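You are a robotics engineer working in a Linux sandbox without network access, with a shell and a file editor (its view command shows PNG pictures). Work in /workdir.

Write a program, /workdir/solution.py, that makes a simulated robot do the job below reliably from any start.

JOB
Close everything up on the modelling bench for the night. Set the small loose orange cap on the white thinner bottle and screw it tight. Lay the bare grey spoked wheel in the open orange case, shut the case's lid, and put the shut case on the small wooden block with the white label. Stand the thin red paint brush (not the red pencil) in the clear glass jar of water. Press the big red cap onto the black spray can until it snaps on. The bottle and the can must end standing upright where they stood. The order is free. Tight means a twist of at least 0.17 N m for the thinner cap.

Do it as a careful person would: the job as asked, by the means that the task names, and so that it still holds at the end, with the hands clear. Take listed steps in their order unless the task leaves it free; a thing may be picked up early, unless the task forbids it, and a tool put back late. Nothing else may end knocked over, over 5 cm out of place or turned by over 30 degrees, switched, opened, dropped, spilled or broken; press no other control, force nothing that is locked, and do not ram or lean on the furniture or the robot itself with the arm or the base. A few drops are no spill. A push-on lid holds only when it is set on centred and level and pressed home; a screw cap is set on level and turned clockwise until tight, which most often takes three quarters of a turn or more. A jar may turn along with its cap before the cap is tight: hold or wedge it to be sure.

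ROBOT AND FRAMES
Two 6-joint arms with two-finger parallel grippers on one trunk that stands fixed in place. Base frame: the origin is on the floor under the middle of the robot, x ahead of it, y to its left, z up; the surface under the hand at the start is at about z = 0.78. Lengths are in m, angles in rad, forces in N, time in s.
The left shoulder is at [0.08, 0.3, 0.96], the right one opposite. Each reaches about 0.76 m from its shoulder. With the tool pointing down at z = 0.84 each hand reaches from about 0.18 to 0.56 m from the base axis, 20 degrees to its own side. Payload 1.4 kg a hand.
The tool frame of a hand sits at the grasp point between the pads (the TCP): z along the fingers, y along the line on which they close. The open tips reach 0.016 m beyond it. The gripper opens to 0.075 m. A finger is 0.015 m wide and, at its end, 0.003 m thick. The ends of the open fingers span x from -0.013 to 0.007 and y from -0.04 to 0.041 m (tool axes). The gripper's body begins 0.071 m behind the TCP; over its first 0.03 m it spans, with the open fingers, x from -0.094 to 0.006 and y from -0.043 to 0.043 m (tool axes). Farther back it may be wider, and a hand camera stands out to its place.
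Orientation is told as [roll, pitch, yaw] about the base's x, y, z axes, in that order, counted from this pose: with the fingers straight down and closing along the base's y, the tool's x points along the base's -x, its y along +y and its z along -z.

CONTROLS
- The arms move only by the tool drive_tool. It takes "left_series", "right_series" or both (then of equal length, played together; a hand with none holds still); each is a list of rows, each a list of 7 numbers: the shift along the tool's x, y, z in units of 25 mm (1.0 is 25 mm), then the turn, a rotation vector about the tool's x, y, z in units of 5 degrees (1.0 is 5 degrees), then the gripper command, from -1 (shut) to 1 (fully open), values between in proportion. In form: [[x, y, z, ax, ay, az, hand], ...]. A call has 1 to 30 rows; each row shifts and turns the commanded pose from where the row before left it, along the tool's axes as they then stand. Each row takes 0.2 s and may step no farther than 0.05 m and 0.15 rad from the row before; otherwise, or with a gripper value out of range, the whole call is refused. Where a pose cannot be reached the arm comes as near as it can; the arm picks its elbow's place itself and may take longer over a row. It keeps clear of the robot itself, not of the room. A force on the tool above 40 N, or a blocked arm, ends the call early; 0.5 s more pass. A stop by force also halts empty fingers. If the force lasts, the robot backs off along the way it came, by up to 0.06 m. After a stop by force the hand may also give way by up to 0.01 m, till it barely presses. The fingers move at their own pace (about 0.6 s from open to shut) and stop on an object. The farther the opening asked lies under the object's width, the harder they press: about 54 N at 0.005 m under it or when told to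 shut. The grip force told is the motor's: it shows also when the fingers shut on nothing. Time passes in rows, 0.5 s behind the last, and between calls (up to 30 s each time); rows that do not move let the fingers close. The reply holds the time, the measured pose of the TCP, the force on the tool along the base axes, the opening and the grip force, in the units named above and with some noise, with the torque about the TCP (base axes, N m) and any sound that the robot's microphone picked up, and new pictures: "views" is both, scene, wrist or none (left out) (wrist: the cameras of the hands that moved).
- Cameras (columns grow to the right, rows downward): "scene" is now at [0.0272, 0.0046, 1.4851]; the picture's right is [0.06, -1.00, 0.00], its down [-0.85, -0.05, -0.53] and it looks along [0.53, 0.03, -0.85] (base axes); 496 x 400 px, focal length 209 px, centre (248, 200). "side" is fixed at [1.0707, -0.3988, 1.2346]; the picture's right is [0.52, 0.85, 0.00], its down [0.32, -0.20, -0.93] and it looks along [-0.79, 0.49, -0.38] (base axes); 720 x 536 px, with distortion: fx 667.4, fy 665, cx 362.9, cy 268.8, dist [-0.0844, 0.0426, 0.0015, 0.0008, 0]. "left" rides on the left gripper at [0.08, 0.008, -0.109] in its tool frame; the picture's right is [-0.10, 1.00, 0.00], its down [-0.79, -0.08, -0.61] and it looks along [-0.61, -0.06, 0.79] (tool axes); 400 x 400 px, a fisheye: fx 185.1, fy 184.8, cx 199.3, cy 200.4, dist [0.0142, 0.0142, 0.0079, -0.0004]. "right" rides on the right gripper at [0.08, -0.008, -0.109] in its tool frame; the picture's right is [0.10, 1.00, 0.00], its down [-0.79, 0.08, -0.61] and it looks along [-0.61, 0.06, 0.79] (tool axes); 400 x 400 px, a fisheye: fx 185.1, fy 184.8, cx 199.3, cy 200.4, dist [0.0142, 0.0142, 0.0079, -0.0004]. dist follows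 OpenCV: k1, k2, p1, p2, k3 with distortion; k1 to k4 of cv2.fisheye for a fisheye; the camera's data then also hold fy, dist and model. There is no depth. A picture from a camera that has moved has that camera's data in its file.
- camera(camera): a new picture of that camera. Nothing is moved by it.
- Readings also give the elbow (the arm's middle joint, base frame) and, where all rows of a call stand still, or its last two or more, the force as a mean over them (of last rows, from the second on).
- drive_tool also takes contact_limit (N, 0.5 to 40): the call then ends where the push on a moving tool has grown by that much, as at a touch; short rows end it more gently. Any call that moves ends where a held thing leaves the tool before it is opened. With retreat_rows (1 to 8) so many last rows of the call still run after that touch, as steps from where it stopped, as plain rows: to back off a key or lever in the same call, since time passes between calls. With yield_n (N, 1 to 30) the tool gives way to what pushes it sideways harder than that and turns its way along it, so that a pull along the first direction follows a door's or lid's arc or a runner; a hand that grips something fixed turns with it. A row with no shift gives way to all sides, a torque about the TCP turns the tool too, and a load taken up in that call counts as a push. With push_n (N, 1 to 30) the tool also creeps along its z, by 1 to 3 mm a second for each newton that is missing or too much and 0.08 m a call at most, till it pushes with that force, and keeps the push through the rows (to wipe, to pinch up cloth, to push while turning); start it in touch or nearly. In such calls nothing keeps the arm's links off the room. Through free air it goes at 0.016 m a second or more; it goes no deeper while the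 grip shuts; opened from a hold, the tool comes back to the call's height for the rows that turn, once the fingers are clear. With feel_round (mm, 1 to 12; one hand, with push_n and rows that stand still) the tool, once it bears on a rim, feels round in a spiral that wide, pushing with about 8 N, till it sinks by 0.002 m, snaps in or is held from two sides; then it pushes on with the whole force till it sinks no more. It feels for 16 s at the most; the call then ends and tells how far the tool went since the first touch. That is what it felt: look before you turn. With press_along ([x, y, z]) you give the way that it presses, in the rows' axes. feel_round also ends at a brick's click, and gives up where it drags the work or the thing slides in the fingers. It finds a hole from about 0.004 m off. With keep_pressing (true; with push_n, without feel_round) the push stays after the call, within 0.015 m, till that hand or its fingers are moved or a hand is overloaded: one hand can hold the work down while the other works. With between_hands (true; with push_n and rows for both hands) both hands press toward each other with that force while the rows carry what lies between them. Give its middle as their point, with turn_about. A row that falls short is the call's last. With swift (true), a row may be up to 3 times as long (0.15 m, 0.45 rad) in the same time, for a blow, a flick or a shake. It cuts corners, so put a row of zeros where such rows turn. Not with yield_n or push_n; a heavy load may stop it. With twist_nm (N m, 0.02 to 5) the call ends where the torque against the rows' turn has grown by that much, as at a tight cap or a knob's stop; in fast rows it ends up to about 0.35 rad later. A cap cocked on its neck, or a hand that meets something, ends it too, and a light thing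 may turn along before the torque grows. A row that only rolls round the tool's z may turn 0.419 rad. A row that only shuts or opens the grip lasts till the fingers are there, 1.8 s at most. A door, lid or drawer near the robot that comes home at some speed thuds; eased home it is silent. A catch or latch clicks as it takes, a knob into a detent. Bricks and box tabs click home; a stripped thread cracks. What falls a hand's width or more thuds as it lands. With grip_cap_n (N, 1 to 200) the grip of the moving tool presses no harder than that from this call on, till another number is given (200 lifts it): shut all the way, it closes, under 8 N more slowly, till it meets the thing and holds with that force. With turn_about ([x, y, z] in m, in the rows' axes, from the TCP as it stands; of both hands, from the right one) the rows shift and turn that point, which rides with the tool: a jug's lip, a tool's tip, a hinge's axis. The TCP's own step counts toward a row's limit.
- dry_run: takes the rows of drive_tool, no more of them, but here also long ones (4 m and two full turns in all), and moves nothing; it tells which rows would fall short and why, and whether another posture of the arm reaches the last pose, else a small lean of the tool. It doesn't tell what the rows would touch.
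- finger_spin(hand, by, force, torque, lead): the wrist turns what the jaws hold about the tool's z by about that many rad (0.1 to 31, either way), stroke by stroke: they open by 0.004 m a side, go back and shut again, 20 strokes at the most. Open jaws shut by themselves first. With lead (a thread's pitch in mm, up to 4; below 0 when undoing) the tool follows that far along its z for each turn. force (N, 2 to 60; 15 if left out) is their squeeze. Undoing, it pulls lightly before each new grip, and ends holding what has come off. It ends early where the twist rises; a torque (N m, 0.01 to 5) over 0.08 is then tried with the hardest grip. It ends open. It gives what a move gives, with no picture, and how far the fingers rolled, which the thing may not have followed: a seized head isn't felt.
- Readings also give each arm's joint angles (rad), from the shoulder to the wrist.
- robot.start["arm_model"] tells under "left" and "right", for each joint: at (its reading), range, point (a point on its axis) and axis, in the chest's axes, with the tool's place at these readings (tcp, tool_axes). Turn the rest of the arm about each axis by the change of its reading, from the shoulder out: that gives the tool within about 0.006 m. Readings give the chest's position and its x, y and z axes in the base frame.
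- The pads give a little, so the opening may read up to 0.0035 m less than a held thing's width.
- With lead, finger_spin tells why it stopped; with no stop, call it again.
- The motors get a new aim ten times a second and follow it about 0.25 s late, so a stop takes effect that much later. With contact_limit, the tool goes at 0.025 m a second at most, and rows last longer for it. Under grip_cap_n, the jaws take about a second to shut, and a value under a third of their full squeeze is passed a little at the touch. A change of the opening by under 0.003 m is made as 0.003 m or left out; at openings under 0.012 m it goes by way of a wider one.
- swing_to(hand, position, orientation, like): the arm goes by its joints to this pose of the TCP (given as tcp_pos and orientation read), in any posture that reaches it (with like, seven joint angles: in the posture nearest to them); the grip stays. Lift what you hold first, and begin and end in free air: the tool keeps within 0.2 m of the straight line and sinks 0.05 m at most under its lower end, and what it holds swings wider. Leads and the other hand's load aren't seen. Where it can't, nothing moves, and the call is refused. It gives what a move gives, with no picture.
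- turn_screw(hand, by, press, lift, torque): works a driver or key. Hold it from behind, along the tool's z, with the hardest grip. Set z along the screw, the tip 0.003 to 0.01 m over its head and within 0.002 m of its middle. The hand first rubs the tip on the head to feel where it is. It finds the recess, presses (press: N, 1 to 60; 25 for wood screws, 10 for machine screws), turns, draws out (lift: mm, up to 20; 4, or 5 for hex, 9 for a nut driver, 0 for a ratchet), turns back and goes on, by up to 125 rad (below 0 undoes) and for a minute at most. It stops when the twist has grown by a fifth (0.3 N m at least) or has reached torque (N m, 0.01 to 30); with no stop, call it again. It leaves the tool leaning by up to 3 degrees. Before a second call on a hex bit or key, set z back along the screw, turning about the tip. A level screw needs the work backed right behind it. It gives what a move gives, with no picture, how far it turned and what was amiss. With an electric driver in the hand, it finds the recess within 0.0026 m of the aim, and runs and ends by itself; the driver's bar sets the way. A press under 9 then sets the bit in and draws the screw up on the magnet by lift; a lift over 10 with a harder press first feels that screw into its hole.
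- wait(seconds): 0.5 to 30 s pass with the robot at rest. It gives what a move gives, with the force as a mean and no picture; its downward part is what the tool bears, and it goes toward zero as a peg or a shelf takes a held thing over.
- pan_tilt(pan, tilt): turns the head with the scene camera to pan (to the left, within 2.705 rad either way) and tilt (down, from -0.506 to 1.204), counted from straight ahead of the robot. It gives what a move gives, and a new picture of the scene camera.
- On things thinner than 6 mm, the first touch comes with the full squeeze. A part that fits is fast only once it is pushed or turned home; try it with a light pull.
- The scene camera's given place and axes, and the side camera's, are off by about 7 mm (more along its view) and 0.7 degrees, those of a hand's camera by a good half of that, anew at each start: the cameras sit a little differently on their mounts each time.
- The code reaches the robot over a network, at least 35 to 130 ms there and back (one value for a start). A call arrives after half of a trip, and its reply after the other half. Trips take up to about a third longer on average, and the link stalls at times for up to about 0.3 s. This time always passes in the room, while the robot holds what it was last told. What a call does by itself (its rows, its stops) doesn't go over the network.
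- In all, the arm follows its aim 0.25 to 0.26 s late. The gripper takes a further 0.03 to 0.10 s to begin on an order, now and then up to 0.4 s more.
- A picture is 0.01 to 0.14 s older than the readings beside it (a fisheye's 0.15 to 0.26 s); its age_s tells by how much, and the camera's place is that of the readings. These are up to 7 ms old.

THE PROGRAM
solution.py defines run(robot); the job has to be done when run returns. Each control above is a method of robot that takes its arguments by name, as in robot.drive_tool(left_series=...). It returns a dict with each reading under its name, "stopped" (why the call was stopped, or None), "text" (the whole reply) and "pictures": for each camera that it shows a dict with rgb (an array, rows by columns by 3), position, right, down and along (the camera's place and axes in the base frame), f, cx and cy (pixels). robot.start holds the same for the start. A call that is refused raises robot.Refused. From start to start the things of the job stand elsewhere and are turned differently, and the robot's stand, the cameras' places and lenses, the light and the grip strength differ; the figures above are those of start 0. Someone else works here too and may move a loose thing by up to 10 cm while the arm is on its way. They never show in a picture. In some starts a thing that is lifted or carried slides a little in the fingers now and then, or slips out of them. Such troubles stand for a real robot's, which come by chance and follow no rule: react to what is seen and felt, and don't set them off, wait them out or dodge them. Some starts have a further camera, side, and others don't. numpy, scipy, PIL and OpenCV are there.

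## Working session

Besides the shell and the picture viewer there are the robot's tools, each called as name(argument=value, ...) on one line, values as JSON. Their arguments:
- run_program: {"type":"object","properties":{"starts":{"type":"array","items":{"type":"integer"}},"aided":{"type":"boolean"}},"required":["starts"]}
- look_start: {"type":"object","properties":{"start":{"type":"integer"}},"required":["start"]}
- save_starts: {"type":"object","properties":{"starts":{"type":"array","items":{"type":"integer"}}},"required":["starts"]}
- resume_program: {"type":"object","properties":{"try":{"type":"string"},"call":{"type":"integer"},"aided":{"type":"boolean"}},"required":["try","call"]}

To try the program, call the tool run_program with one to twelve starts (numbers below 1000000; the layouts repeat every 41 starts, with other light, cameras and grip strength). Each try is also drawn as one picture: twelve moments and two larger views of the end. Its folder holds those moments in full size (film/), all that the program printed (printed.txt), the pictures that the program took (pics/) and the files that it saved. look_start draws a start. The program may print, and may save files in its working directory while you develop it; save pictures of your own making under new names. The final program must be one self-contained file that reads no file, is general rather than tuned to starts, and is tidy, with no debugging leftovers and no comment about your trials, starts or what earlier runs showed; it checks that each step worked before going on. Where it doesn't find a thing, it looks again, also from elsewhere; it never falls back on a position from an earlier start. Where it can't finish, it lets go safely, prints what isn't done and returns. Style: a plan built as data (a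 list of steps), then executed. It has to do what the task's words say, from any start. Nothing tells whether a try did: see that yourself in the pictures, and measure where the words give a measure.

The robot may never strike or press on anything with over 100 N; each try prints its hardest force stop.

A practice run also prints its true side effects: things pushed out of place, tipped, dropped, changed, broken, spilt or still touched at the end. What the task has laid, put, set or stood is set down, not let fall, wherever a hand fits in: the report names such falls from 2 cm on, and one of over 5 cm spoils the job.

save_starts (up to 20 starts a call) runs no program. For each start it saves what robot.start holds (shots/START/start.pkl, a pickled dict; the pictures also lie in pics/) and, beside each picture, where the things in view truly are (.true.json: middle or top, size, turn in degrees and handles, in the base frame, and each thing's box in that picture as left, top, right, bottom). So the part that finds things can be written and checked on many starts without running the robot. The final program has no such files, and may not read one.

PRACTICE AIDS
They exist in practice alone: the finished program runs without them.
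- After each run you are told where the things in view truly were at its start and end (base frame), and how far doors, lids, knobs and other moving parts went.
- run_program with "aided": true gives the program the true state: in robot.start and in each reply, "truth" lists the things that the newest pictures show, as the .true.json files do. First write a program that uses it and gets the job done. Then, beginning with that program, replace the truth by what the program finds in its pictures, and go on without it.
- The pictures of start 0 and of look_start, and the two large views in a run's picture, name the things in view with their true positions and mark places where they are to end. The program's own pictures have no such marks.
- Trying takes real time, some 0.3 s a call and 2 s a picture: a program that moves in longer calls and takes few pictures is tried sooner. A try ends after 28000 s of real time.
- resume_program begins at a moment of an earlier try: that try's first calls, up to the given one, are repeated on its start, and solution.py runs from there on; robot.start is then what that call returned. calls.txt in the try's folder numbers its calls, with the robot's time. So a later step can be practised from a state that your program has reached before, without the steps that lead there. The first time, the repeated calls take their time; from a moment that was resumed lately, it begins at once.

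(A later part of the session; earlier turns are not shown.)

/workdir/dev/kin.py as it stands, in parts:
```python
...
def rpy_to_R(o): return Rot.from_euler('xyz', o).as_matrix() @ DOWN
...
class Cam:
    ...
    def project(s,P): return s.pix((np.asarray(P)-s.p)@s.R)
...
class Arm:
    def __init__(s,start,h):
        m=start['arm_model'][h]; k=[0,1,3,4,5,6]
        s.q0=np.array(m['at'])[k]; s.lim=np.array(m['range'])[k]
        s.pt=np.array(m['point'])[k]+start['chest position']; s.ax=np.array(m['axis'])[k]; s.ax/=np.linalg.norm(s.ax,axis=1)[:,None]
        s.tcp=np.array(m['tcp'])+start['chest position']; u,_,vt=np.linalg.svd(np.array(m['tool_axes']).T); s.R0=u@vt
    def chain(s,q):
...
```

```bash
cd /workdir
mkdir -p src; cat > src/a_geom.py <<'E'
import cv2
import numpy as np
from scipy.spatial.transform import Rotation

BENCH = 0.78
UP = np.array([0.0, 0.0, 1.0])
HANDS = ("left", "right")


# ---------------------------------------------------------------- geometry

def spin(axis, angle):
    """Rotation matrices about a coordinate axis (0, 1, 2), for any array of angles."""
    angle = np.asarray(angle, float)
    j, k = (axis + 1) % 3, (axis + 2) % 3
    R = np.zeros(angle.shape + (3, 3))
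    R[..., axis, axis] = 1
    R[..., j, j] = R[..., k, k] = np.cos(angle)
    R[..., k, j] = np.sin(angle)
    R[..., j, k] = -np.sin(angle)
    return R


def rot(vector):
    return Rotation.from_rotvec(vector).as_matrix()


def rotvec(R):
    return Rotation.from_matrix(R).as_rotvec()


def wrap(angle):
    return (angle + np.pi) % (2 * np.pi) - np.pi


def unit(v):
    return v / (np.linalg.norm(v, axis=-1, keepdims=True) + 1e-12)


def frame(p, R=np.eye(3)):
    """Homogeneous transforms from positions and rotations."""
    p = np.asarray(p, float)
    T = np.zeros(np.broadcast_shapes(p.shape[:-1], R.shape[:-2]) + (4, 4))
    T[..., :3, :3], T[..., :3, 3], T[..., 3, 3] = R, p, 1
    return T


def inverse(T):
    Rt = np.swapaxes(T[..., :3, :3], -1, -2)
    return frame(-(Rt @ T[..., :3, 3:])[..., 0], Rt)


def apply(T, points):
    return points @ np.swapaxes(T[..., :3, :3], -1, -2) + T[..., None, :3, 3]


def shifted(T, by):
    return frame(by) @ T


def pointing(yaw, tilt=0.0):
    """Tool axes: fingers down, leaning by tilt toward the heading yaw, closing across it."""
    return spin(2, yaw) @ spin(1, np.pi - np.asarray(tilt))


def between(A, B, steps):
    """Poses on the straight way from A to B, without A."""
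    s = np.arange(1, steps + 1)[:, None] / steps
    turn = rotvec(A[:3, :3].T @ B[:3, :3])
    return frame(A[:3, 3] + s * (B[:3, 3] - A[:3, 3]), A[:3, :3] @ rot(s * turn))


def gap(A, B):
    """Distance and angle between two poses."""
    return np.linalg.norm(A[:3, 3] - B[:3, 3]), np.linalg.norm(rotvec(A[:3, :3].T @ B[:3, :3]))


# ---------------------------------------------------------------- the arm's kinematics

class Arm:
    """Closed-form kinematics. Joints: swivel, shoulder, elbow, wrist pitch, wrist sway, roll."""

    def __init__(self, start, side):
        model = start["arm_model"][side]
        used = [0, 1, 3, 4, 5, 6]
        at, point = np.array(model["at"])[used], np.array(model["point"])[used]
        axes, tcp = np.array(model["tool_axes"]).T, np.array(model["tcp"])
        wrist = point[5] + axes[:, 2] * np.dot(point[4] - point[5], axes[:, 2])
        fore = point[3] - point[2]
        self.foot = np.r_[point[0, :2], point[1, 2]] + start["chest position"]
        self.offset = np.linalg.norm((point[1] - point[0])[:2])
        self.lengths = [np.linalg.norm(v) for v in (point[2] - point[1], fore, wrist - point[3])]
        self.crank = np.arctan2(np.linalg.norm(fore[:2]), fore[2]) - at[1] - at[2]
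        self.tcp = axes.T @ (tcp - wrist) * [1, 0, 1]
        self.limits = np.array(model["range"])[used]
        self.limits[0] = [-2.0, 2.0]
        self.limits[4] -= np.pi / 2

    def links(self, q):
        """The tool's pose, and the places of shoulder, elbow, pitch joint and wrist centre."""
        q = np.asarray(q, float)
        swivel = spin(2, q[..., 0])
        pitch = q[..., 1] + q[..., 2] + q[..., 3]
        places = [self.foot + self.offset * swivel[..., 0]]
        for length, a in zip(self.lengths, (q[..., 1], q[..., 1] + q[..., 2] + self.crank, pitch)):
            places.append(places[-1] + length * (np.sin(a)[..., None] * swivel[..., 0] + np.cos(a)[..., None] * UP))
        R = swivel @ spin(1, pitch) @ spin(0, q[..., 4]) @ spin(2, q[..., 5])
        return frame(places[-1] + R @ self.tcp, R), np.stack(places, -2)

    def forward(self, q):
        return self.links(q)[0]

    def solve(self, T):
        """Joint angles for tool poses; not-a-number where the arm is too short."""
        R = T[..., :3, :3]
        w = T[..., :3, 3] - R @ self.tcp - self.foot
        swivel = np.arctan2(w[..., 1], w[..., 0])
        M = spin(2, -swivel) @ R
        pitch = np.arctan2(M[..., 0, 2], M[..., 2, 2]) % (2 * np.pi)
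        upper, fore, drop = self.lengths
        r = np.hypot(w[..., 0], w[..., 1]) - self.offset - drop * np.sin(pitch)
        z = w[..., 2] - drop * np.cos(pitch)
        c = (r * r + z * z - upper ** 2 - fore ** 2) / (2 * upper * fore)
        bend = np.arccos(np.where(np.abs(c) < 1, c, np.nan))
        shoulder = np.arctan2(r, z) - np.arctan2(fore * np.sin(bend), upper + fore * np.cos(bend))
        elbow = bend - self.crank
        return np.stack([swivel, shoulder, elbow, pitch - shoulder - elbow,
                         -np.arcsin(np.clip(M[..., 1, 2], -1, 1)), np.arctan2(M[..., 1, 0], M[..., 1, 1])], -1)

    def slack(self, q):
        """How far joint angles keep from the limits and from the outstretched elbow."""
        room = np.minimum(q - self.limits[:, 0], self.limits[:, 1] - q).min(-1)
        return np.nan_to_num(np.minimum(room, (q[..., 2] + self.crank - 0.25) / 2), nan=-1.0)
E
cat > dev/t1.py <<'E'
import sys,pickle; sys.path.insert(0,'/workdir/src')
from a_geom import *
np.set_printoptions(precision=4,suppress=True,linewidth=200)
L=pickle.load(open('/workdir/runs/003_start0/log.pkl','rb'))
for s in (0,1,18,36):
  st=pickle.load(open(f'/workdir/shots/{s}/start.pkl','rb'))
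  for h in HANDS:
    A=Arm(st,h);print(A.foot,A.offset,np.array(A.lengths),A.crank,A.tcp)
st=pickle.load(open('/workdir/shots/0/start.pkl','rb'))
for h in HANDS:
    A=Arm(st,h)
    for T,r in L[5:13]:
        P=frame(r[h+'_tcp_pos'],Rotation.from_euler('xyz',r[h+'_orientation']).as_matrix()@pointing(0))
        q=A.solve(P);print(q,np.array(r[h+'_joint angles'])[[0,1,3,4,5,6]],gap(A.forward(q),P)[0].round(6))
A=Arm(st,'right')
print('max radius by tilt, z')
for tilt in (0,10,20,30,45,60,90):
    row=[]
    for z in (.79,.82,.85,.9,.93,.96,1.0,1.05,1.1):
        r=np.arange(.2,.85,.002);T=frame(np.c_[.06+r,-.3+0*r,z+0*r],pointing(0,np.radians(tilt)))
        ok=A.slack(A.solve(T))>0.04;row.append(r[ok].max() if ok.any() else 0)
    print(tilt,np.array(row))
E
python3 dev/t1.py
```

```text
[0.06   0.3001 0.9601] 0.020000249998437525 [0.264  0.2523 0.0739] -0.23991946091335947 [0.044  0.     0.1663]
[ 0.06   -0.2999  0.9601] 0.020000249998437525 [0.264  0.2523 0.074 ] -0.24000509336851739 [ 0.0441 -0.      0.1663]
[0.06   0.3    0.9599] 0.020000249998437525 [0.264  0.2523 0.074 ] -0.24032708245488787 [0.044  0.     0.1662]
[ 0.06   -0.3     0.9599] 0.020000249998437525 [0.264  0.2522 0.074 ] -0.24031742012386248 [0.044  0.     0.1663]
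[0.0602 0.3001 0.9599] 0.020000249998437525 [0.264  0.2522 0.074 ] -0.2402668441026361 [0.044  0.     0.1663]
[ 0.0602 -0.2999  0.9599] 0.020000000000000007 [0.264  0.2522 0.074 ] -0.24034516346671042 [0.044  0.     0.1664]
[0.0601 0.3001 0.9601] 0.020000249998437525 [0.264  0.2523 0.0739] -0.23976969431446715 [0.044  0.     0.1664]
[ 0.0601 -0.2999  0.9601] 0.020000249998437525 [0.264  0.2522 0.0741] -0.24033723524850492 [0.044  0.     0.1663]
[-0.0008  0.3844  1.2969  1.1164  0.0014  0.0012] [ 0.     0.384  1.297  1.117  1.569 -0.002] 0.0
[-0.12    0.4109  1.285   0.9305 -0.0568 -0.1   ] [0.12  0.412 1.283 0.932 1.627 0.099] 0.0
[-0.2682  0.3205  1.3743  1.1844  0.0601  0.2382] [ 0.269  0.321  1.372  1.185  1.511 -0.237] 0.0
[-0.1972  0.5217  1.0817  1.5253 -0.0019 -0.7141] [0.195 0.522 1.08  1.527 1.573 0.712] 0.0
[-0.045   0.2301  1.5023  1.4105 -0.0018 -1.087 ] [0.045 0.23  1.501 1.41  1.574 1.087] 0.0
[-0.2568  0.2752  1.4471  1.4256 -0.0007  0.7782] [ 0.257  0.276  1.447  1.426  1.573 -0.778] 0.0
[-0.2942  0.3954  1.3107  1.533  -0.3284 -0.3093] [0.293 0.394 1.312 1.532 1.899 0.309] 0.0
[0.013  0.3139 1.4323 1.4049 0.3389 0.0074] [-0.012  0.314  1.431  1.405  1.232 -0.009] 0.0
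[-0.0004  0.3828  1.2934  1.1263 -0.0025 -0.0013] [ 0.     0.382  1.293  1.126  1.569 -0.002] 0.0
[0.1166 0.4031 1.3002 0.9184 0.0501 0.0994] [0.117 0.403 1.3   0.92  1.62  0.099] 0.0
[ 0.2662  0.323   1.3718  1.1935 -0.0597 -0.2417] [ 0.265  0.323  1.37   1.194  1.51  -0.243] 0.0
[0.1985 0.5213 1.0856 1.526  0.0036 0.7104] [0.199 0.522 1.084 1.527 1.574 0.71 ] 0.0
[0.0409 0.225  1.5076 1.4125 0.0019 1.0829] [0.042 0.225 1.506 1.414 1.573 1.084] 0.0
[ 0.2601  0.2703  1.452   1.425  -0.0015 -0.7789] [ 0.26   0.271  1.45   1.426  1.571 -0.778] 0.0
[0.2938 0.3837 1.3294 1.5231 0.3239 0.3051] [0.293 0.384 1.328 1.524 1.894 0.305] 0.0
[-0.0162  0.3096  1.4332  1.4103 -0.3419 -0.0193] [-0.016  0.311  1.431  1.412  1.229 -0.019] 0.0
max radius by tilt, z
0 [0.48  0.474 0.468 0.448 0.426 0.398 0.336 0.    0.   ]
10 [0.522 0.516 0.508 0.492 0.48  0.464 0.428 0.34  0.   ]
20 [0.564 0.56  0.552 0.536 0.524 0.508 0.484 0.444 0.342]
30 [0.606 0.602 0.596 0.582 0.57  0.556 0.532 0.498 0.45 ]
45 [0.666 0.664 0.658 0.648 0.638 0.626 0.606 0.576 0.536]
60 [0.714 0.714 0.712 0.704 0.698 0.69  0.674 0.65  0.618]
90 [0.752 0.76  0.764 0.768 0.768 0.766 0.762 0.75  0.734]
```

```bash
cd /workdir; cat > dev/exp2.py <<'E'

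import pickle, time
LOG=[]
class H:
    def __init__(s,robot,side):
        s.robot,s.side=robot,side; s.arm=Arm(robot.start,side); s.read(robot.start); s.aim=s.q.copy(); s.grip=1.0
    def read(s,r):
        s.T=frame(r[s.side+'_tcp_pos'],Rotation.from_euler('xyz',r[s.side+'_orientation']).as_matrix()@pointing(0)); s.q=s.arm.solve(s.T)
    def rows(s,qs):
        T=s.arm.forward(np.vstack([s.aim,qs])); D=inverse(T[:-1])@T[1:]; s.aim=qs[-1].copy()
        return np.c_[D[:,:3,3]/0.025,rotvec(D[:,:3,:3])/np.radians(5),np.full(len(D),s.grip)].tolist()
    def need(s,q):
        T=s.arm.forward(np.linspace(s.aim,q,21)); D=inverse(T[:-1])@T[1:]
        return int(np.ceil(max(np.linalg.norm(D[:,:3,3],axis=1).max()*20/0.045,np.linalg.norm(rotvec(D[:,:3,:3]),axis=1).max()*20/0.14,1)))
def run(robot):
    Hs={h:H(robot,h) for h in HANDS}; t00=time.time()
    truth={t['name']:t for t in robot.start['truth']}
    def go(goals,views='wrist',tag='',hold=1):
        goals={h:(g if g.shape==(6,) else Hs[h].arm.solve(g)) for h,g in goals.items()}
        for h,g in goals.items():
            if Hs[h].arm.slack(g)<0.01: print('unreachable',tag,h,g); return
        n=max(Hs[h].need(g) for h,g in goals.items())
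        rows={h+'_series':Hs[h].rows(np.vstack([np.linspace(Hs[h].aim,g,n+1)[1:]]+[g]*hold)) for h,g in goals.items()}
        t0=time.time()
        r=robot.drive_tool(**{k:v[:30] for k,v in rows.items()},**({'views':views} if views else {}))
        for h in HANDS: Hs[h].read(r)
        print(tag,n,'real %.1f'%(time.time()-t0),r['t'],r['stopped'],[k for k in r if 'reach' in k])
        LOG.append(dict(tag=tag,aim={h:Hs[h].aim.copy() for h in HANDS},q={h:Hs[h].q.copy() for h in HANDS},r=r))
        return r
    def rise(h,z):
        T=Hs[h].T
        for tilt in np.radians(np.arange(0,60,3)):
            G=frame(np.r_[T[:2,3],z],pointing(Hs[h].q[0],tilt))
            if Hs[h].arm.slack(Hs[h].arm.solve(G))>0.05: return G
    go({h:rise(h,0.94) for h in HANDS},None,'rise'); go({h:rise(h,1.03) for h in HANDS},None,'rise')
    for x,y,z,yaw,tilt,sway in [(.3,.45,1.02,25,5,0),(.36,.32,1.02,0,8,0),(.3,.3,1.02,60,0,0),(.36,.22,1.03,-30,10,20),(.33,.18,1.02,-90,0,-10),(.42,.2,1.04,-45,25,0),(.5,.25,1.05,-15,35,0),(.45,.3,1.03,0,20,-25),(.3,.3,1.03,0,30,0),(.27,.2,1.0,-20,0,0)]:
        go({h:frame([x,y*s,z],pointing(np.radians(yaw*s),np.radians(tilt))@spin(0,np.radians(sway*s))) for h,s in zip(HANDS,(1,-1))},tag='cal')
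    go({h:frame([.25,.58*s,1.02],pointing(1.0*s,0.1)) for h,s in zip(HANDS,(1,-1))},None,'park')
    for pan in (0,): 
        r=robot.pan_tilt(pan=pan,tilt=1.0); LOG.append(dict(tag='scene',r=r))
    def look(h,name,z,dist,elev,side=0):
        # camera at dist from the thing, at elevation elev, thing 15 deg above the picture's centre
        c=np.r_[truth[name]['centre'][:2],z]; b=Hs[h].arm.foot; yaw=np.arctan2(c[1]-b[1],c[0]-b[0])+np.radians(side)
        for off in np.radians([15,20,25,30,35,40,45,50,55]):
            R=pointing(yaw,np.pi/2-np.radians(elev)-np.radians(37.6)+off)
            cam=c+dist*np.array([-np.cos(yaw)*np.cos(np.radians(elev)),-np.sin(yaw)*np.cos(np.radians(elev)),np.sin(np.radians(elev))])
            G=frame(cam-R@[0.08,0,-0.109],R)
            if Hs[h].arm.slack(Hs[h].arm.solve(G))>0.04 and G[2,3]>max(z+0.03,0.99 if h=='left' and name!='red paint brush' else 0.92): return go({h:G},tag=name)
        print('no view',name)
    home={h:frame([.36,.3*s,1.03],pointing(0,0.3)) for h,s in zip(HANDS,(1,-1))}
    go({'left':home['left']},None,'home')
    for a in [('spray can',.93,.12,45),('spray can',.93,.10,25),('spray can',.93,.11,70),('lid',.81,.2,55),('rinsing jar',.82,.22,55,-20),('rinsing jar',.82,.2,75,-20)]:
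        look('left',*a); go({'left':rise('left',1.06)},None,'up')
    go({'left':frame([.25,.58,1.02],pointing(1.0,0.1)),'right':home['right']},None,'home')
    for a in [('thinner bottle',.88,.10,45),('thinner bottle',.88,.08,75),('thinner bottle',.88,.10,20),('thinner cap',.79,.15,70),('grey spoked wheel',.79,.15,80),('orange parts case',.8,.15,80),('orange parts case',.8,.15,50),('wooden display base',.8,.2,60)]:
        look('right',*a); go({'right':rise('right',1.04)},None,'up')
    # friction steps
    G=frame([.4,-.4,.93],pointing(0,0.1)); go({'right':shifted(G,[0,0,.07])},None,'pre'); go({'right':G},None,'pre')
    rng=np.random.default_rng(1); q=Hs['right'].aim.copy()
    for k in range(24): go({'right':q+rng.normal(0,0.006,6)},None,'step',hold=0)
    # gripper views
    for g,yaw in [(1,-100),(1,-55),(1,-10),(1,35),(1,80),(-1,80),(-1,35),(-1,-10),(-1,-55),(-1,-100)]:
        Hs['right'].grip=g; go({'right':frame([.4,-.36,.9],pointing(np.radians(yaw)))},tag='grip',hold=3); LOG.append(dict(tag='side',r=robot.camera(camera='side')))
    print('total',time.time()-t00)
    pickle.dump(LOG,open('log.pkl','wb'))
E
cat src/a_geom.py dev/exp2.py > solution.py
```

```text
(no output)
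```

run_program(starts=[7,3,13], aided=true)

```text
start 7: the program ran to its end; ended at 115 s after 82 calls; force stops 0; side effects: none; picture: runs/004_start7/film.png
truly, at the start (base frame, m): thinner bottle middle [0.487, -0.112, 0.838], turned -145.0 degrees; grey spoked wheel middle [0.314, -0.115, 0.787], turned -81.0 degrees; parts case top [0.344, -0.015, 0.782], turned -47.0 degrees; parts case lid middle [0.374, 0.013, 0.839], turned to 100.0 degrees (shut 0.0, open 115.0); orange parts case middle [0.344, -0.015, 0.792], turned -47.0 degrees; wooden display base middle [0.567, 0.012, 0.79], turned 69.0 degrees; red paint brush middle [0.503, 0.35, 0.783], turned 0.0 degrees; rinsing jar middle [0.708, 0.166, 0.822], turned 13.0 degrees; spray can middle [0.476, 0.167, 0.869], turned -141.0 degrees; thinner cap middle [0.51, -0.22, 0.787], turned -90.0 degrees; lid middle [0.55, 0.26, 0.806], turned -90.0 degrees; timer dial middle [0.625, -0.335, 0.828], turned to 0.0 degrees (shut 0.0, open 355.0); kitchen timer middle [0.625, -0.335, 0.797], turned -90.0 degrees; steel parts dish middle [0.645, -0.455, 0.801], turned -90.0 degrees; black computer mouse middle [0.68, -0.219, 0.801], turned -87.0 degrees; right mouse button middle [0.706, -0.235, 0.81], turned to -0.0 degrees (shut 0.0, open 2.0)
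truly, at the end (base frame, m): thinner bottle middle [0.487, -0.112, 0.838], turned -145.0 degrees; grey spoked wheel middle [0.314, -0.115, 0.787], turned -81.0 degrees; parts case top [0.344, -0.015, 0.782], turned -47.0 degrees; parts case lid middle [0.374, 0.013, 0.839], turned to 100.0 degrees (shut 0.0, open 115.0); orange parts case middle [0.344, -0.015, 0.792], turned -47.0 degrees; wooden display base middle [0.567, 0.012, 0.79], turned 69.0 degrees; red paint brush middle [0.503, 0.35, 0.783], turned 0.0 degrees; rinsing jar middle [0.708, 0.166, 0.822], turned 13.0 degrees; spray can middle [0.476, 0.167, 0.869], turned -141.0 degrees; thinner cap middle [0.51, -0.22, 0.787], turned -90.0 degrees; timer dial middle [0.625, -0.335, 0.828], turned to 0.0 degrees (shut 0.0, open 355.0); kitchen timer middle [0.625, -0.335, 0.797], turned -90.0 degrees; steel parts dish middle [0.645, -0.455, 0.801], turned -90.0 degrees; instruction sheet middle [0.41, -0.62, 0.78], its own corners [[0.317, -0.775, 0.78], [0.524, -0.76, 0.78], [0.503, -0.465, 0.78], [0.296, -0.48, 0.781]], 100% lying open; black computer mouse middle [0.68, -0.219, 0.801], turned -87.0 degrees; right mouse button middle [0.706, -0.235, 0.81], turned to -0.0 degrees (shut 0.0, open 2.0)
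truly, parts that move: parts case lid turns from 0 (shut) to 115 (open) degrees: 100 at the start, 100 to 100 on the way, 100 at the end; timer dial turns from 0 (shut) to 355 (open) degrees: 0 at the start, 0 to 0 on the way, 0 at the end; right mouse button turns from 0 (shut) to 2 (open) degrees: -0 at the start, -0 to -0 on the way, -0 at the end; left mouse button turns from 0 (shut) to 2 (open) degrees: -0 at the start, -0 to -0 on the way, -0 at the end; tweezer leg turns from 0 (shut) to 6 (open) degrees: -0 at the start, -0 to -0 on the way, -0 at the end; lamp head turns from -25 (shut) to 45 (open) degrees: 0 at the start, 0 to 0 on the way, 0 at the end; scroll wheel turns from 0 (shut) to 360 (open) degrees: 0 at the start, 0 to 0 on the way, 0 at the end
rise 2 real 1.9 1.2 None []
rise 3 real 1.9 2.6 None []
cal 5 real 3.6 4.5 None []
cal 4 real 3.3 6.1 None []
cal 8 real 4.3 8.5 None []
unreachable cal left [-0.11287635  0.29569939  1.30400931  1.52778744  0.38842019  0.43880052]
cal 19 real 8.6 13.2 None []
cal 7 real 4.0 15.4 None []
cal 4 real 4.1 17.0 None []
cal 6 real 3.1 19.1 None []
cal 4 real 3.6 20.7 None []
cal 5 real 2.7 22.5 None []
park 11 real 3.2 25.6 None []
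home 8 real 2.7 29.3 None []
spray can 6 real 2.7 31.3 None []
up 3 real 1.8 32.7 None []
spray can 5 real 3.5 34.5 None []
up 5 real 1.6 36.4 None []
spray can 2 real 1.9 37.6 None []
up 2 real 1.6 38.8 None []
no view lid
up 1 real 1.8 39.8 None []
no view rinsing jar
up 1 real 1.0 40.9 None []
no view rinsing jar
up 1 real 1.0 41.9 None []
home 16 real 4.2 45.9 None []
thinner bottle 7 real 4.1 48.1 None []
up 3 real 1.6 49.5 None []
no view thinner bottle
up 1 real 1.0 50.6 None []
thinner bottle 4 real 2.8 52.2 None []
up 4 real 2.0 53.8 None []
no view thinner cap
up 1 real 0.9 54.8 None []
no view grey spoked wheel
up 1 real 1.1 55.9 None []
no view orange parts case
up 1 real 1.1 56.9 None []
orange parts case 7 real 3.1 59.1 None []
up 5 real 2.4 60.9 None []
wooden display base 6 real 3.1 63.1 None []
up 2 real 1.5 64.4 None []
pre 13 real 4.1 67.8 None []
pre 2 real 1.5 69.0 None []
step 1 real 1.0 69.8 None []
step 1 real 1.1 70.7 None []
step 1 real 1.0 71.5 None []
step 1 real 0.9 72.3 None []
step 1 real 0.9 73.1 None []
step 1 real 0.9 73.9 None []
step 1 real 0.8 74.7 None []
step 1 real 0.7 75.5 None []
step 1 real 1.2 76.4 None []
step 1 real 1.0 77.2 None []
step 1 real 1.1 78.0 None []
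step 1 real 1.0 78.8 None []
step 1 real 1.1 79.6 None []
step 1 real 1.0 80.5 None []
step 1 real 0.7 81.3 None []
step 1 real 1.3 82.1 None []
step 1 real 0.9 82.9 None []
step 1 real 0.9 83.7 None []
step 1 real 0.7 84.6 None []
step 1 real 0.7 85.4 None []
step 1 real 0.7 86.2 None []
step 1 real 1.3 87.0 None []
step 1 real 1.3 87.8 None []
step 1 real 0.7 88.7 None []
grip 13 real 4.5 92.5 None []
grip 6 real 3.3 95.0 None []
grip 6 real 2.9 97.5 None []
grip 6 real 2.5 100.1 None []
grip 6 real 2.5 102.7 None []
grip 1 real 1.8 104.6 None []
grip 6 real 2.6 107.2 None []
grip 6 real 2.4 109.7 None []
grip 6 real 2.7 112.3 None []
grip 6 real 2.6 114.8 None []
total 163.18326783180237

start 3: the program ran to its end; ended at 119 s after 82 calls; force stops 0; side effects: none; picture: runs/004_start3/film.png
truly, at the start (base frame, m): thinner bottle middle [0.472, -0.153, 0.838], turned -60.0 degrees; grey spoked wheel middle [0.32, -0.221, 0.787], turned 12.0 degrees; parts case top [0.325, -0.073, 0.782], turned 1.0 degrees; parts case lid middle [0.324, -0.032, 0.839], turned to 100.0 degrees (shut 0.0, open 115.0); orange parts case middle [0.325, -0.073, 0.792], turned 1.0 degrees; wooden display base middle [0.508, -0.027, 0.789], turned -171.0 degrees; red paint brush middle [0.375, 0.231, 0.783], turned -95.0 degrees; rinsing jar middle [0.699, 0.161, 0.822], turned -97.0 degrees; spray can middle [0.467, 0.148, 0.869], turned 126.0 degrees; lid middle [0.5, 0.26, 0.806], turned -90.0 degrees; thinner cap middle [0.46, -0.22, 0.787], turned -90.0 degrees; timer dial middle [0.575, -0.335, 0.828], turned to 0.0 degrees (shut 0.0, open 355.0); kitchen timer middle [0.575, -0.335, 0.797], turned -90.0 degrees; black computer mouse middle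 [0.63, -0.219, 0.801], turned -87.0 degrees; steel parts dish middle [0.595, -0.455, 0.801], turned -90.0 degrees; right mouse button middle [0.656, -0.235, 0.81], turned to -0.0 degrees (shut 0.0, open 2.0)
truly, at the end (base frame, m): thinner bottle middle [0.472, -0.153, 0.838], turned -60.0 degrees; grey spoked wheel middle [0.32, -0.221, 0.787], turned 12.0 degrees; parts case top [0.325, -0.073, 0.782], turned 1.0 degrees; parts case lid middle [0.324, -0.032, 0.839], turned to 100.0 degrees (shut 0.0, open 115.0); orange parts case middle [0.325, -0.073, 0.792], turned 1.0 degrees; wooden display base middle [0.508, -0.027, 0.789], turned -171.0 degrees; red paint brush middle [0.375, 0.231, 0.783], turned -95.0 degrees; rinsing jar middle [0.699, 0.161, 0.822], turned -97.0 degrees; spray can middle [0.467, 0.148, 0.869], turned 126.0 degrees; thinner cap middle [0.46, -0.22, 0.787], turned -90.0 degrees; timer dial middle [0.575, -0.335, 0.828], turned to 0.0 degrees (shut 0.0, open 355.0); kitchen timer middle [0.575, -0.335, 0.797], turned -90.0 degrees; steel parts dish middle [0.595, -0.455, 0.801], turned -90.0 degrees; black computer mouse middle [0.63, -0.219, 0.801], turned -87.0 degrees; instruction sheet middle [0.36, -0.62, 0.78], its own corners [[0.267, -0.775, 0.78], [0.474, -0.76, 0.78], [0.453, -0.465, 0.78], [0.246, -0.48, 0.781]], 100% lying open; right mouse button middle [0.656, -0.235, 0.81], turned to -0.0 degrees (shut 0.0, open 2.0)
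truly, parts that move: parts case lid turns from 0 (shut) to 115 (open) degrees: 100 at the start, 100 to 100 on the way, 100 at the end; timer dial turns from 0 (shut) to 355 (open) degrees: 0 at the start, 0 to 0 on the way, 0 at the end; right mouse button turns from 0 (shut) to 2 (open) degrees: -0 at the start, -0 to -0 on the way, -0 at the end; left mouse button turns from 0 (shut) to 2 (open) degrees: -0 at the start, -0 to -0 on the way, -0 at the end; tweezer leg turns from 0 (shut) to 6 (open) degrees: -0 at the start, -0 to -0 on the way, -0 at the end; scroll wheel turns from 0 (shut) to 360 (open) degrees: 0 at the start, 0 to 0 on the way, 0 at the end
rise 2 real 1.7 1.2 None []
rise 3 real 2.2 2.7 None []
cal 5 real 3.2 4.6 None []
cal 4 real 3.3 6.2 None []
cal 8 real 4.3 8.7 None []
unreachable cal left [-0.11288221  0.29631878  1.3028006   1.52837437  0.38842011  0.4387942 ]
cal 19 real 7.4 13.4 None []
cal 7 real 4.1 15.7 None []
cal 4 real 3.2 17.4 None []
cal 6 real 3.3 19.4 None []
cal 4 real 3.5 21.1 None []
cal 5 real 3.7 23.0 None []
park 11 real 3.2 26.1 None []
home 8 real 2.1 29.7 None []
spray can 6 real 2.4 31.8 None []
up 3 real 2.0 33.2 None []
spray can 5 real 3.5 35.1 None []
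up 5 real 1.6 36.9 None []
spray can 2 real 2.3 38.2 None []
up 2 real 1.3 39.4 None []
no view lid
up 1 real 1.7 40.7 None []
no view rinsing jar
up 1 real 1.0 41.8 None []
no view rinsing jar
up 1 real 1.1 42.8 None []
home 16 real 5.4 46.9 None []
thinner bottle 7 real 3.6 49.1 None []
up 4 real 1.7 50.8 None []
no view thinner bottle
up 1 real 0.8 51.8 None []
thinner bottle 5 real 2.7 53.7 None []
up 4 real 1.9 55.4 None []
no view thinner cap
up 1 real 1.1 56.5 None []
no view grey spoked wheel
up 1 real 1.0 57.5 None []
no view orange parts case
up 1 real 0.8 58.6 None []
orange parts case 7 real 3.5 60.8 None []
up 6 real 3.0 63.0 None []
wooden display base 5 real 3.0 64.8 None []
up 3 real 1.4 66.3 None []
pre 11 real 4.2 69.4 None []
pre 2 real 1.1 70.6 None []
step 1 real 1.2 71.5 None []
step 1 real 1.3 72.3 None []
step 1 real 0.7 73.2 None []
step 1 real 0.9 74.0 None []
step 1 real 0.7 74.9 None []
step 1 real 0.7 75.8 None []
step 1 real 1.1 76.6 None []
step 1 real 1.4 77.5 None []
step 1 real 1.0 78.3 None []
step 1 real 0.9 79.2 None []
step 1 real 1.1 80.0 None []
step 1 real 1.3 80.9 None []
step 1 real 0.9 81.8 None []
step 1 real 1.5 82.6 None []
step 1 real 0.9 83.5 None []
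step 1 real 0.8 84.4 None []
step 1 real 0.7 85.2 None []
step 1 real 1.1 86.1 None []
step 1 real 1.0 86.9 None []
step 1 real 1.4 87.8 None []
step 1 real 0.8 88.6 None []
step 1 real 1.0 89.6 None []
step 1 real 0.8 90.5 None []
step 1 real 0.8 91.3 None []
grip 13 real 4.7 95.2 None []
grip 6 real 3.8 97.8 None []
grip 6 real 2.7 100.4 None []
grip 6 real 3.0 103.0 None []
grip 6 real 2.7 105.7 None []
grip 1 real 2.3 107.8 None []
grip 6 real 3.1 110.4 None []
grip 6 real 3.1 113.1 None []
grip 6 real 2.6 115.7 None []
grip 6 real 2.5 118.3 None []
total 165.35491967201233

start 13: the program ran to its end; ended at 114 s after 82 calls; force stops 0; side effects: none; picture: runs/004_start13/film.png
truly, at the start (base frame, m): thinner bottle middle [0.488, -0.141, 0.838], turned 71.0 degrees; grey spoked wheel middle [0.324, -0.153, 0.787], turned 112.0 degrees; parts case top [0.335, 0.004, 0.782], turned 5.0 degrees; parts case lid middle [0.332, 0.045, 0.839], turned to 100.0 degrees (shut 0.0, open 115.0); orange parts case middle [0.335, 0.004, 0.792], turned 5.0 degrees; wooden display base middle [0.525, 0.01, 0.789], turned 0.0 degrees; red paint brush middle [0.318, 0.203, 0.783], turned -63.0 degrees; rinsing jar middle [0.669, 0.151, 0.822], turned 23.0 degrees; spray can middle [0.459, 0.136, 0.869], turned -164.0 degrees; lid middle [0.5, 0.26, 0.806], turned -90.0 degrees; thinner cap middle [0.46, -0.22, 0.787], turned -90.0 degrees; timer dial middle [0.575, -0.335, 0.828], turned to 0.0 degrees (shut 0.0, open 355.0); kitchen timer middle [0.575, -0.335, 0.797], turned -90.0 degrees; black computer mouse middle [0.63, -0.219, 0.801], turned -87.0 degrees; steel parts dish middle [0.595, -0.455, 0.801], turned -90.0 degrees; right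 mouse button middle [0.656, -0.235, 0.81], turned to -0.0 degrees (shut 0.0, open 2.0)
truly, at the end (base frame, m): thinner bottle middle [0.488, -0.141, 0.838], turned 71.0 degrees; grey spoked wheel middle [0.324, -0.153, 0.787], turned 112.0 degrees; parts case top [0.335, 0.004, 0.782], turned 5.0 degrees; parts case lid middle [0.332, 0.045, 0.839], turned to 100.0 degrees (shut 0.0, open 115.0); orange parts case middle [0.335, 0.004, 0.792], turned 5.0 degrees; wooden display base middle [0.525, 0.01, 0.789], turned 0.0 degrees; red paint brush middle [0.318, 0.203, 0.783], turned -63.0 degrees; rinsing jar middle [0.669, 0.151, 0.822], turned 23.0 degrees; spray can middle [0.459, 0.136, 0.869], turned -164.0 degrees; thinner cap middle [0.46, -0.22, 0.787], turned -90.0 degrees; timer dial middle [0.575, -0.335, 0.828], turned to 0.0 degrees (shut 0.0, open 355.0); kitchen timer middle [0.575, -0.335, 0.797], turned -90.0 degrees; steel parts dish middle [0.595, -0.455, 0.801], turned -90.0 degrees; black computer mouse middle [0.63, -0.219, 0.801], turned -87.0 degrees; instruction sheet middle [0.36, -0.62, 0.78], its own corners [[0.267, -0.775, 0.78], [0.474, -0.76, 0.78], [0.453, -0.465, 0.78], [0.246, -0.48, 0.781]], 100% lying open; right mouse button middle [0.656, -0.235, 0.81], turned to -0.0 degrees (shut 0.0, open 2.0)
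truly, parts that move: parts case lid turns from 0 (shut) to 115 (open) degrees: 100 at the start, 100 to 100 on the way, 100 at the end; timer dial turns from 0 (shut) to 355 (open) degrees: 0 at the start, 0 to 0 on the way, 0 at the end; right mouse button turns from 0 (shut) to 2 (open) degrees: -0 at the start, -0 to -0 on the way, -0 at the end; left mouse button turns from 0 (shut) to 2 (open) degrees: -0 at the start, -0 to -0 on the way, -0 at the end; tweezer leg turns from 0 (shut) to 6 (open) degrees: -0 at the start, -0 to -0 on the way, -0 at the end; scroll wheel turns from 0 (shut) to 360 (open) degrees: 0 at the start, 0 to 0 on the way, 0 at the end
rise 2 real 1.8 1.2 None []
rise 3 real 1.9 2.6 None []
cal 5 real 3.3 4.4 None []
cal 4 real 3.2 6.0 None []
cal 8 real 4.8 8.5 None []
unreachable cal left [-0.11288215  0.29638907  1.30199774  1.52910696  0.38842011  0.43879426]
cal 19 real 8.1 13.1 None []
cal 7 real 3.8 15.3 None []
cal 4 real 3.4 16.9 None []
cal 6 real 4.0 18.9 None []
cal 4 real 3.8 20.6 None []
cal 5 real 3.4 22.4 None []
park 11 real 3.1 25.4 None []
home 8 real 2.1 29.0 None []
spray can 6 real 2.6 31.0 None []
up 3 real 1.5 32.4 None []
spray can 5 real 3.2 34.2 None []
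up 5 real 1.9 36.0 None []
spray can 2 real 2.3 37.3 None []
up 2 real 1.4 38.5 None []
no view lid
up 1 real 1.6 39.5 None []
no view rinsing jar
up 1 real 0.9 40.5 None []
no view rinsing jar
up 1 real 1.0 41.5 None []
home 17 real 4.8 45.8 None []
thinner bottle 7 real 4.2 48.0 None []
up 3 real 1.9 49.4 None []
no view thinner bottle
up 1 real 1.2 50.4 None []
thinner bottle 4 real 2.5 52.0 None []
up 4 real 2.1 53.6 None []
no view thinner cap
up 1 real 0.9 54.7 None []
no view grey spoked wheel
up 1 real 0.9 55.7 None []
no view orange parts case
up 1 real 1.0 56.7 None []
orange parts case 7 real 3.2 58.9 None []
up 5 real 2.5 60.8 None []
wooden display base 5 real 3.1 62.6 None []
up 3 real 1.6 64.0 None []
pre 13 real 4.6 67.4 None []
pre 2 real 1.0 68.6 None []
step 1 real 1.0 69.4 None []
step 1 real 1.4 70.2 None []
step 1 real 0.9 71.0 None []
step 1 real 0.9 71.8 None []
step 1 real 0.7 72.6 None []
step 1 real 1.0 73.4 None []
step 1 real 0.9 74.2 None []
step 1 real 1.0 75.1 None []
step 1 real 1.3 75.9 None []
step 1 real 0.7 76.7 None []
step 1 real 0.9 77.5 None []
step 1 real 0.7 78.3 None []
step 1 real 0.7 79.2 None []
step 1 real 1.1 79.9 None []
step 1 real 0.8 80.8 None []
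step 1 real 1.2 81.6 None []
step 1 real 0.7 82.4 None []
step 1 real 0.7 83.2 None []
step 1 real 1.0 84.1 None []
step 1 real 1.1 84.9 None []
step 1 real 0.9 85.7 None []
step 1 real 0.9 86.5 None []
step 1 real 1.2 87.3 None []
step 1 real 0.9 88.1 None []
grip 13 real 4.7 91.9 None []
grip 6 real 3.2 94.4 None []
grip 6 real 3.0 97.1 None []
grip 6 real 3.0 99.6 None []
grip 6 real 2.8 102.2 None []
grip 1 real 2.4 104.1 None []
grip 6 real 2.8 106.6 None []
grip 6 real 3.0 109.1 None []
grip 6 real 2.7 111.7 None []
grip 6 real 2.9 114.2 None []
total 164.71376514434814
```

```bash
cd /workdir; ls -l --time-style=full-iso runs/004_start*/log.pkl | cut -c25-; python3 - <<'E'
import pickle,numpy as np,cv2
np.set_printoptions(precision=1,suppress=True,linewidth=200)
for s in (7,3):
    L=pickle.load(open(f'runs/004_start{s}/log.pkl','rb'))
    S=[l for l in L if l['tag'] in('pre','step')]
    print(s)
    for a,b in list(zip(S,S[1:]))[:12 if s==7 else 0]:
        print('dcmd',(b['aim']['right']-a['aim']['right'])*1e3,'dq',(b['q']['right']-a['q']['right'])*1e3,'lag',(b['aim']['right']-b['q']['right'])*1e3)
    E=np.array([(l['aim']['right']-l['q']['right'])*1e3 for l in S]);print('min',E.min(0),'max',E.max(0))
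    for h in('left','right'):
        E=np.array([(l['aim'][h]-l['q'][h])*1e3 for l in L if 'aim' in l]);print(h,np.percentile(E,[2,98],axis=0).ravel())
L=pickle.load(open('runs/004_start7/log.pkl','rb'))
ims=[cv2.resize(p['rgb'][...,::-1],None,fx=1.3,fy=1.3,interpolation=cv2.INTER_CUBIC) for l in L if l['tag'] in('spray can','thinner bottle','orange parts case') for p in l['r']['pictures'].values()]
cv2.imwrite('view/a.png',np.vstack([np.hstack(ims[i:i+3]) for i in (0,3)]))
E
```

```text
 29373442 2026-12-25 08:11:41.712695621 +0000 runs/004_start13/log.pkl
 29373593 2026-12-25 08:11:42.540695656 +0000 runs/004_start3/log.pkl
 29371712 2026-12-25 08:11:37.320695436 +0000 runs/004_start7/log.pkl
7
dcmd [   0.    -6.6  287.9 -281.3    0.     0. ] dq [  -0.    -6.5  274.7 -260.9   -0.3   -2.2] lag [ -3.1 -13.   20.1 -14.4  -7.3  -0.9]
dcmd [ 2.1  4.9  2.  -7.8  5.4  2.7] dq [  3.2   0.8   9.2 -11.5   1.8   1.2] lag [ -4.2  -8.9  12.8 -10.7  -3.6   0.6]
dcmd [-5.3 -1.4  0.2  9.6 -5.3  0.6] dq [-4.2  0.8  1.4  6.3 -4.8  1.6] lag [ -5.3 -11.1  11.6  -7.4  -4.1  -0.4]
dcmd [-1.2 -4.5 -5.1  1.8  0.1 -5. ] dq [-0.2 -1.8  1.6 -0.7 -0.6 -4.2] lag [ -6.2 -13.8   4.9  -4.9  -3.4  -1.3]
dcmd [-0.3 -0.6  2.9 -5.2  7.5  7.8] dq [-2.6 -5.4  4.3 -7.9  2.9  2.6] lag [-3.9 -8.9  3.6 -2.2  1.2  4. ]
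dcmd [-11.6  -9.8  -1.1  -0.9  -6.5  -4.7] dq [-9.7 -4.7  3.3 -0.2 -1.6 -0.7] lag [ -5.7 -14.   -0.8  -2.9  -3.8  -0.1]
dcmd [29.   4.7 -1.2 14.8  2.6  2.7] dq [19.6 -4.3  2.3  5.1  0.1  2.5] lag [ 3.7 -5.1 -4.3  6.8 -1.2  0.1]
dcmd [-15.8  -3.2   3.3 -11.6 -11.2  -8.1] dq [ -6.2  -0.3  -0.   -1.6 -11.7  -8.2] lag [-5.9 -8.  -1.  -3.1 -0.7  0.2]
dcmd [ 2.7  4.2 -1.6 -0.1  7.6  1.1] dq [ 1.   0.8 -0.5  0.3  5.4  1. ] lag [-4.2 -4.5 -2.1 -3.5  1.4  0.2]
dcmd [ 4.  11.   2.5 -5.5  4.2  0. ] dq [ 1.6 -1.6  2.9 -8.8  4.2 -0.2] lag [-1.8  8.  -2.6 -0.2  1.4  0.5]
dcmd [  1.7 -11.8   3.6   4.8 -11.9   1.1] dq [ 0.1  0.3 -1.3  1.9 -7.   0.1] lag [-0.2 -4.   2.3  2.6 -3.5  1.5]
dcmd [ -5.    8.1 -11.4  -6.5   8.7  -0.9] dq [-1.9  2.  -1.2 -7.6  5.6  2.3] lag [-3.3  2.  -7.9  3.7 -0.4 -1.6]
min [ -8.  -14.  -14.5 -14.4  -8.6  -5. ] max [ 3.7  8.  20.1  6.8  3.9  6.9]
left [ -5.9 -16.1 -28.5  -6.1  -6.9  -7.3   3.4  18.6  11.9  19.1   5.7   2.3]
right [ -7.8 -15.5 -25.  -11.5  -8.9  -8.    5.4  16.4  17.4  16.    6.3   8. ]
3
min [ -5.6 -17.1 -14.6  -4.8  -6.6  -7.1] max [ 7.9  2.7 12.6  9.9  5.3  4.6]
left [ -6.  -17.1 -22.2  -7.6  -4.6  -9.    5.4  13.8  20.5  13.8   9.   11.1]
right [ -5.3 -17.  -13.  -13.9  -5.2  -6.7   7.9  11.5  13.1  10.2   5.5   5.8]
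```

View /workdir/view/a.png

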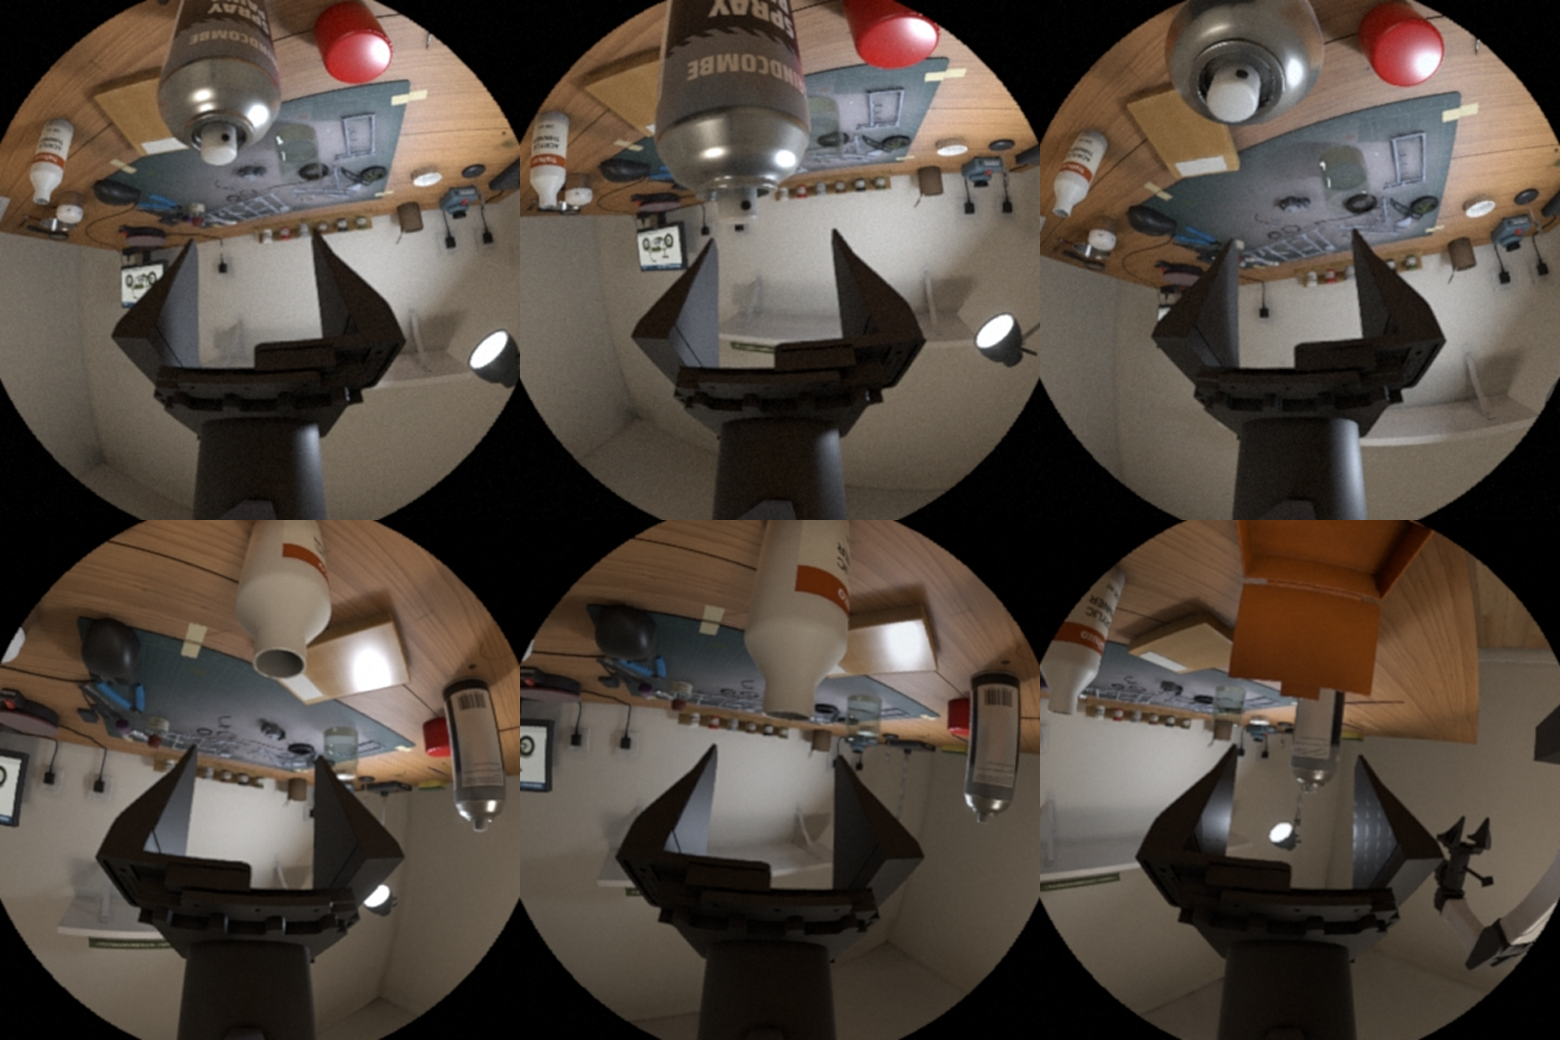

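```bash
cd /workdir; python3 - <<'E'
import sys; sys.path.insert(0,'dev')
from kin import *
import pickle
L=pickle.load(open('runs/004_start7/log.pkl','rb'))
ims=[]
for l in L:
    if l['tag']=='side':
        r=l['r'];c=Cam(r['pictures']['side']);R=rpy_to_R(r['right_orientation']);p=np.array(r['right_tcp_pos'])
        u,v=c.project(p+R@[-.03,0,-.09]).astype(int)
        im=(255*(c.rgb[...,::-1]/255.)**0.55).astype(np.uint8)
        im=cv2.copyMakeBorder(im,200,200,200,200,0)
        ims.append(cv2.resize(im[v+20:v+380,u+40:u+360],None,fx=1.0,fy=1.0))
cv2.imwrite('view/a.png',np.vstack([np.hstack(ims[i:i+5]) for i in (0,5)]))
E
```

```text
Traceback (most recent call last):
  File "<stdin>", line 8, in <module>
KeyError: 'right_orientation'
```

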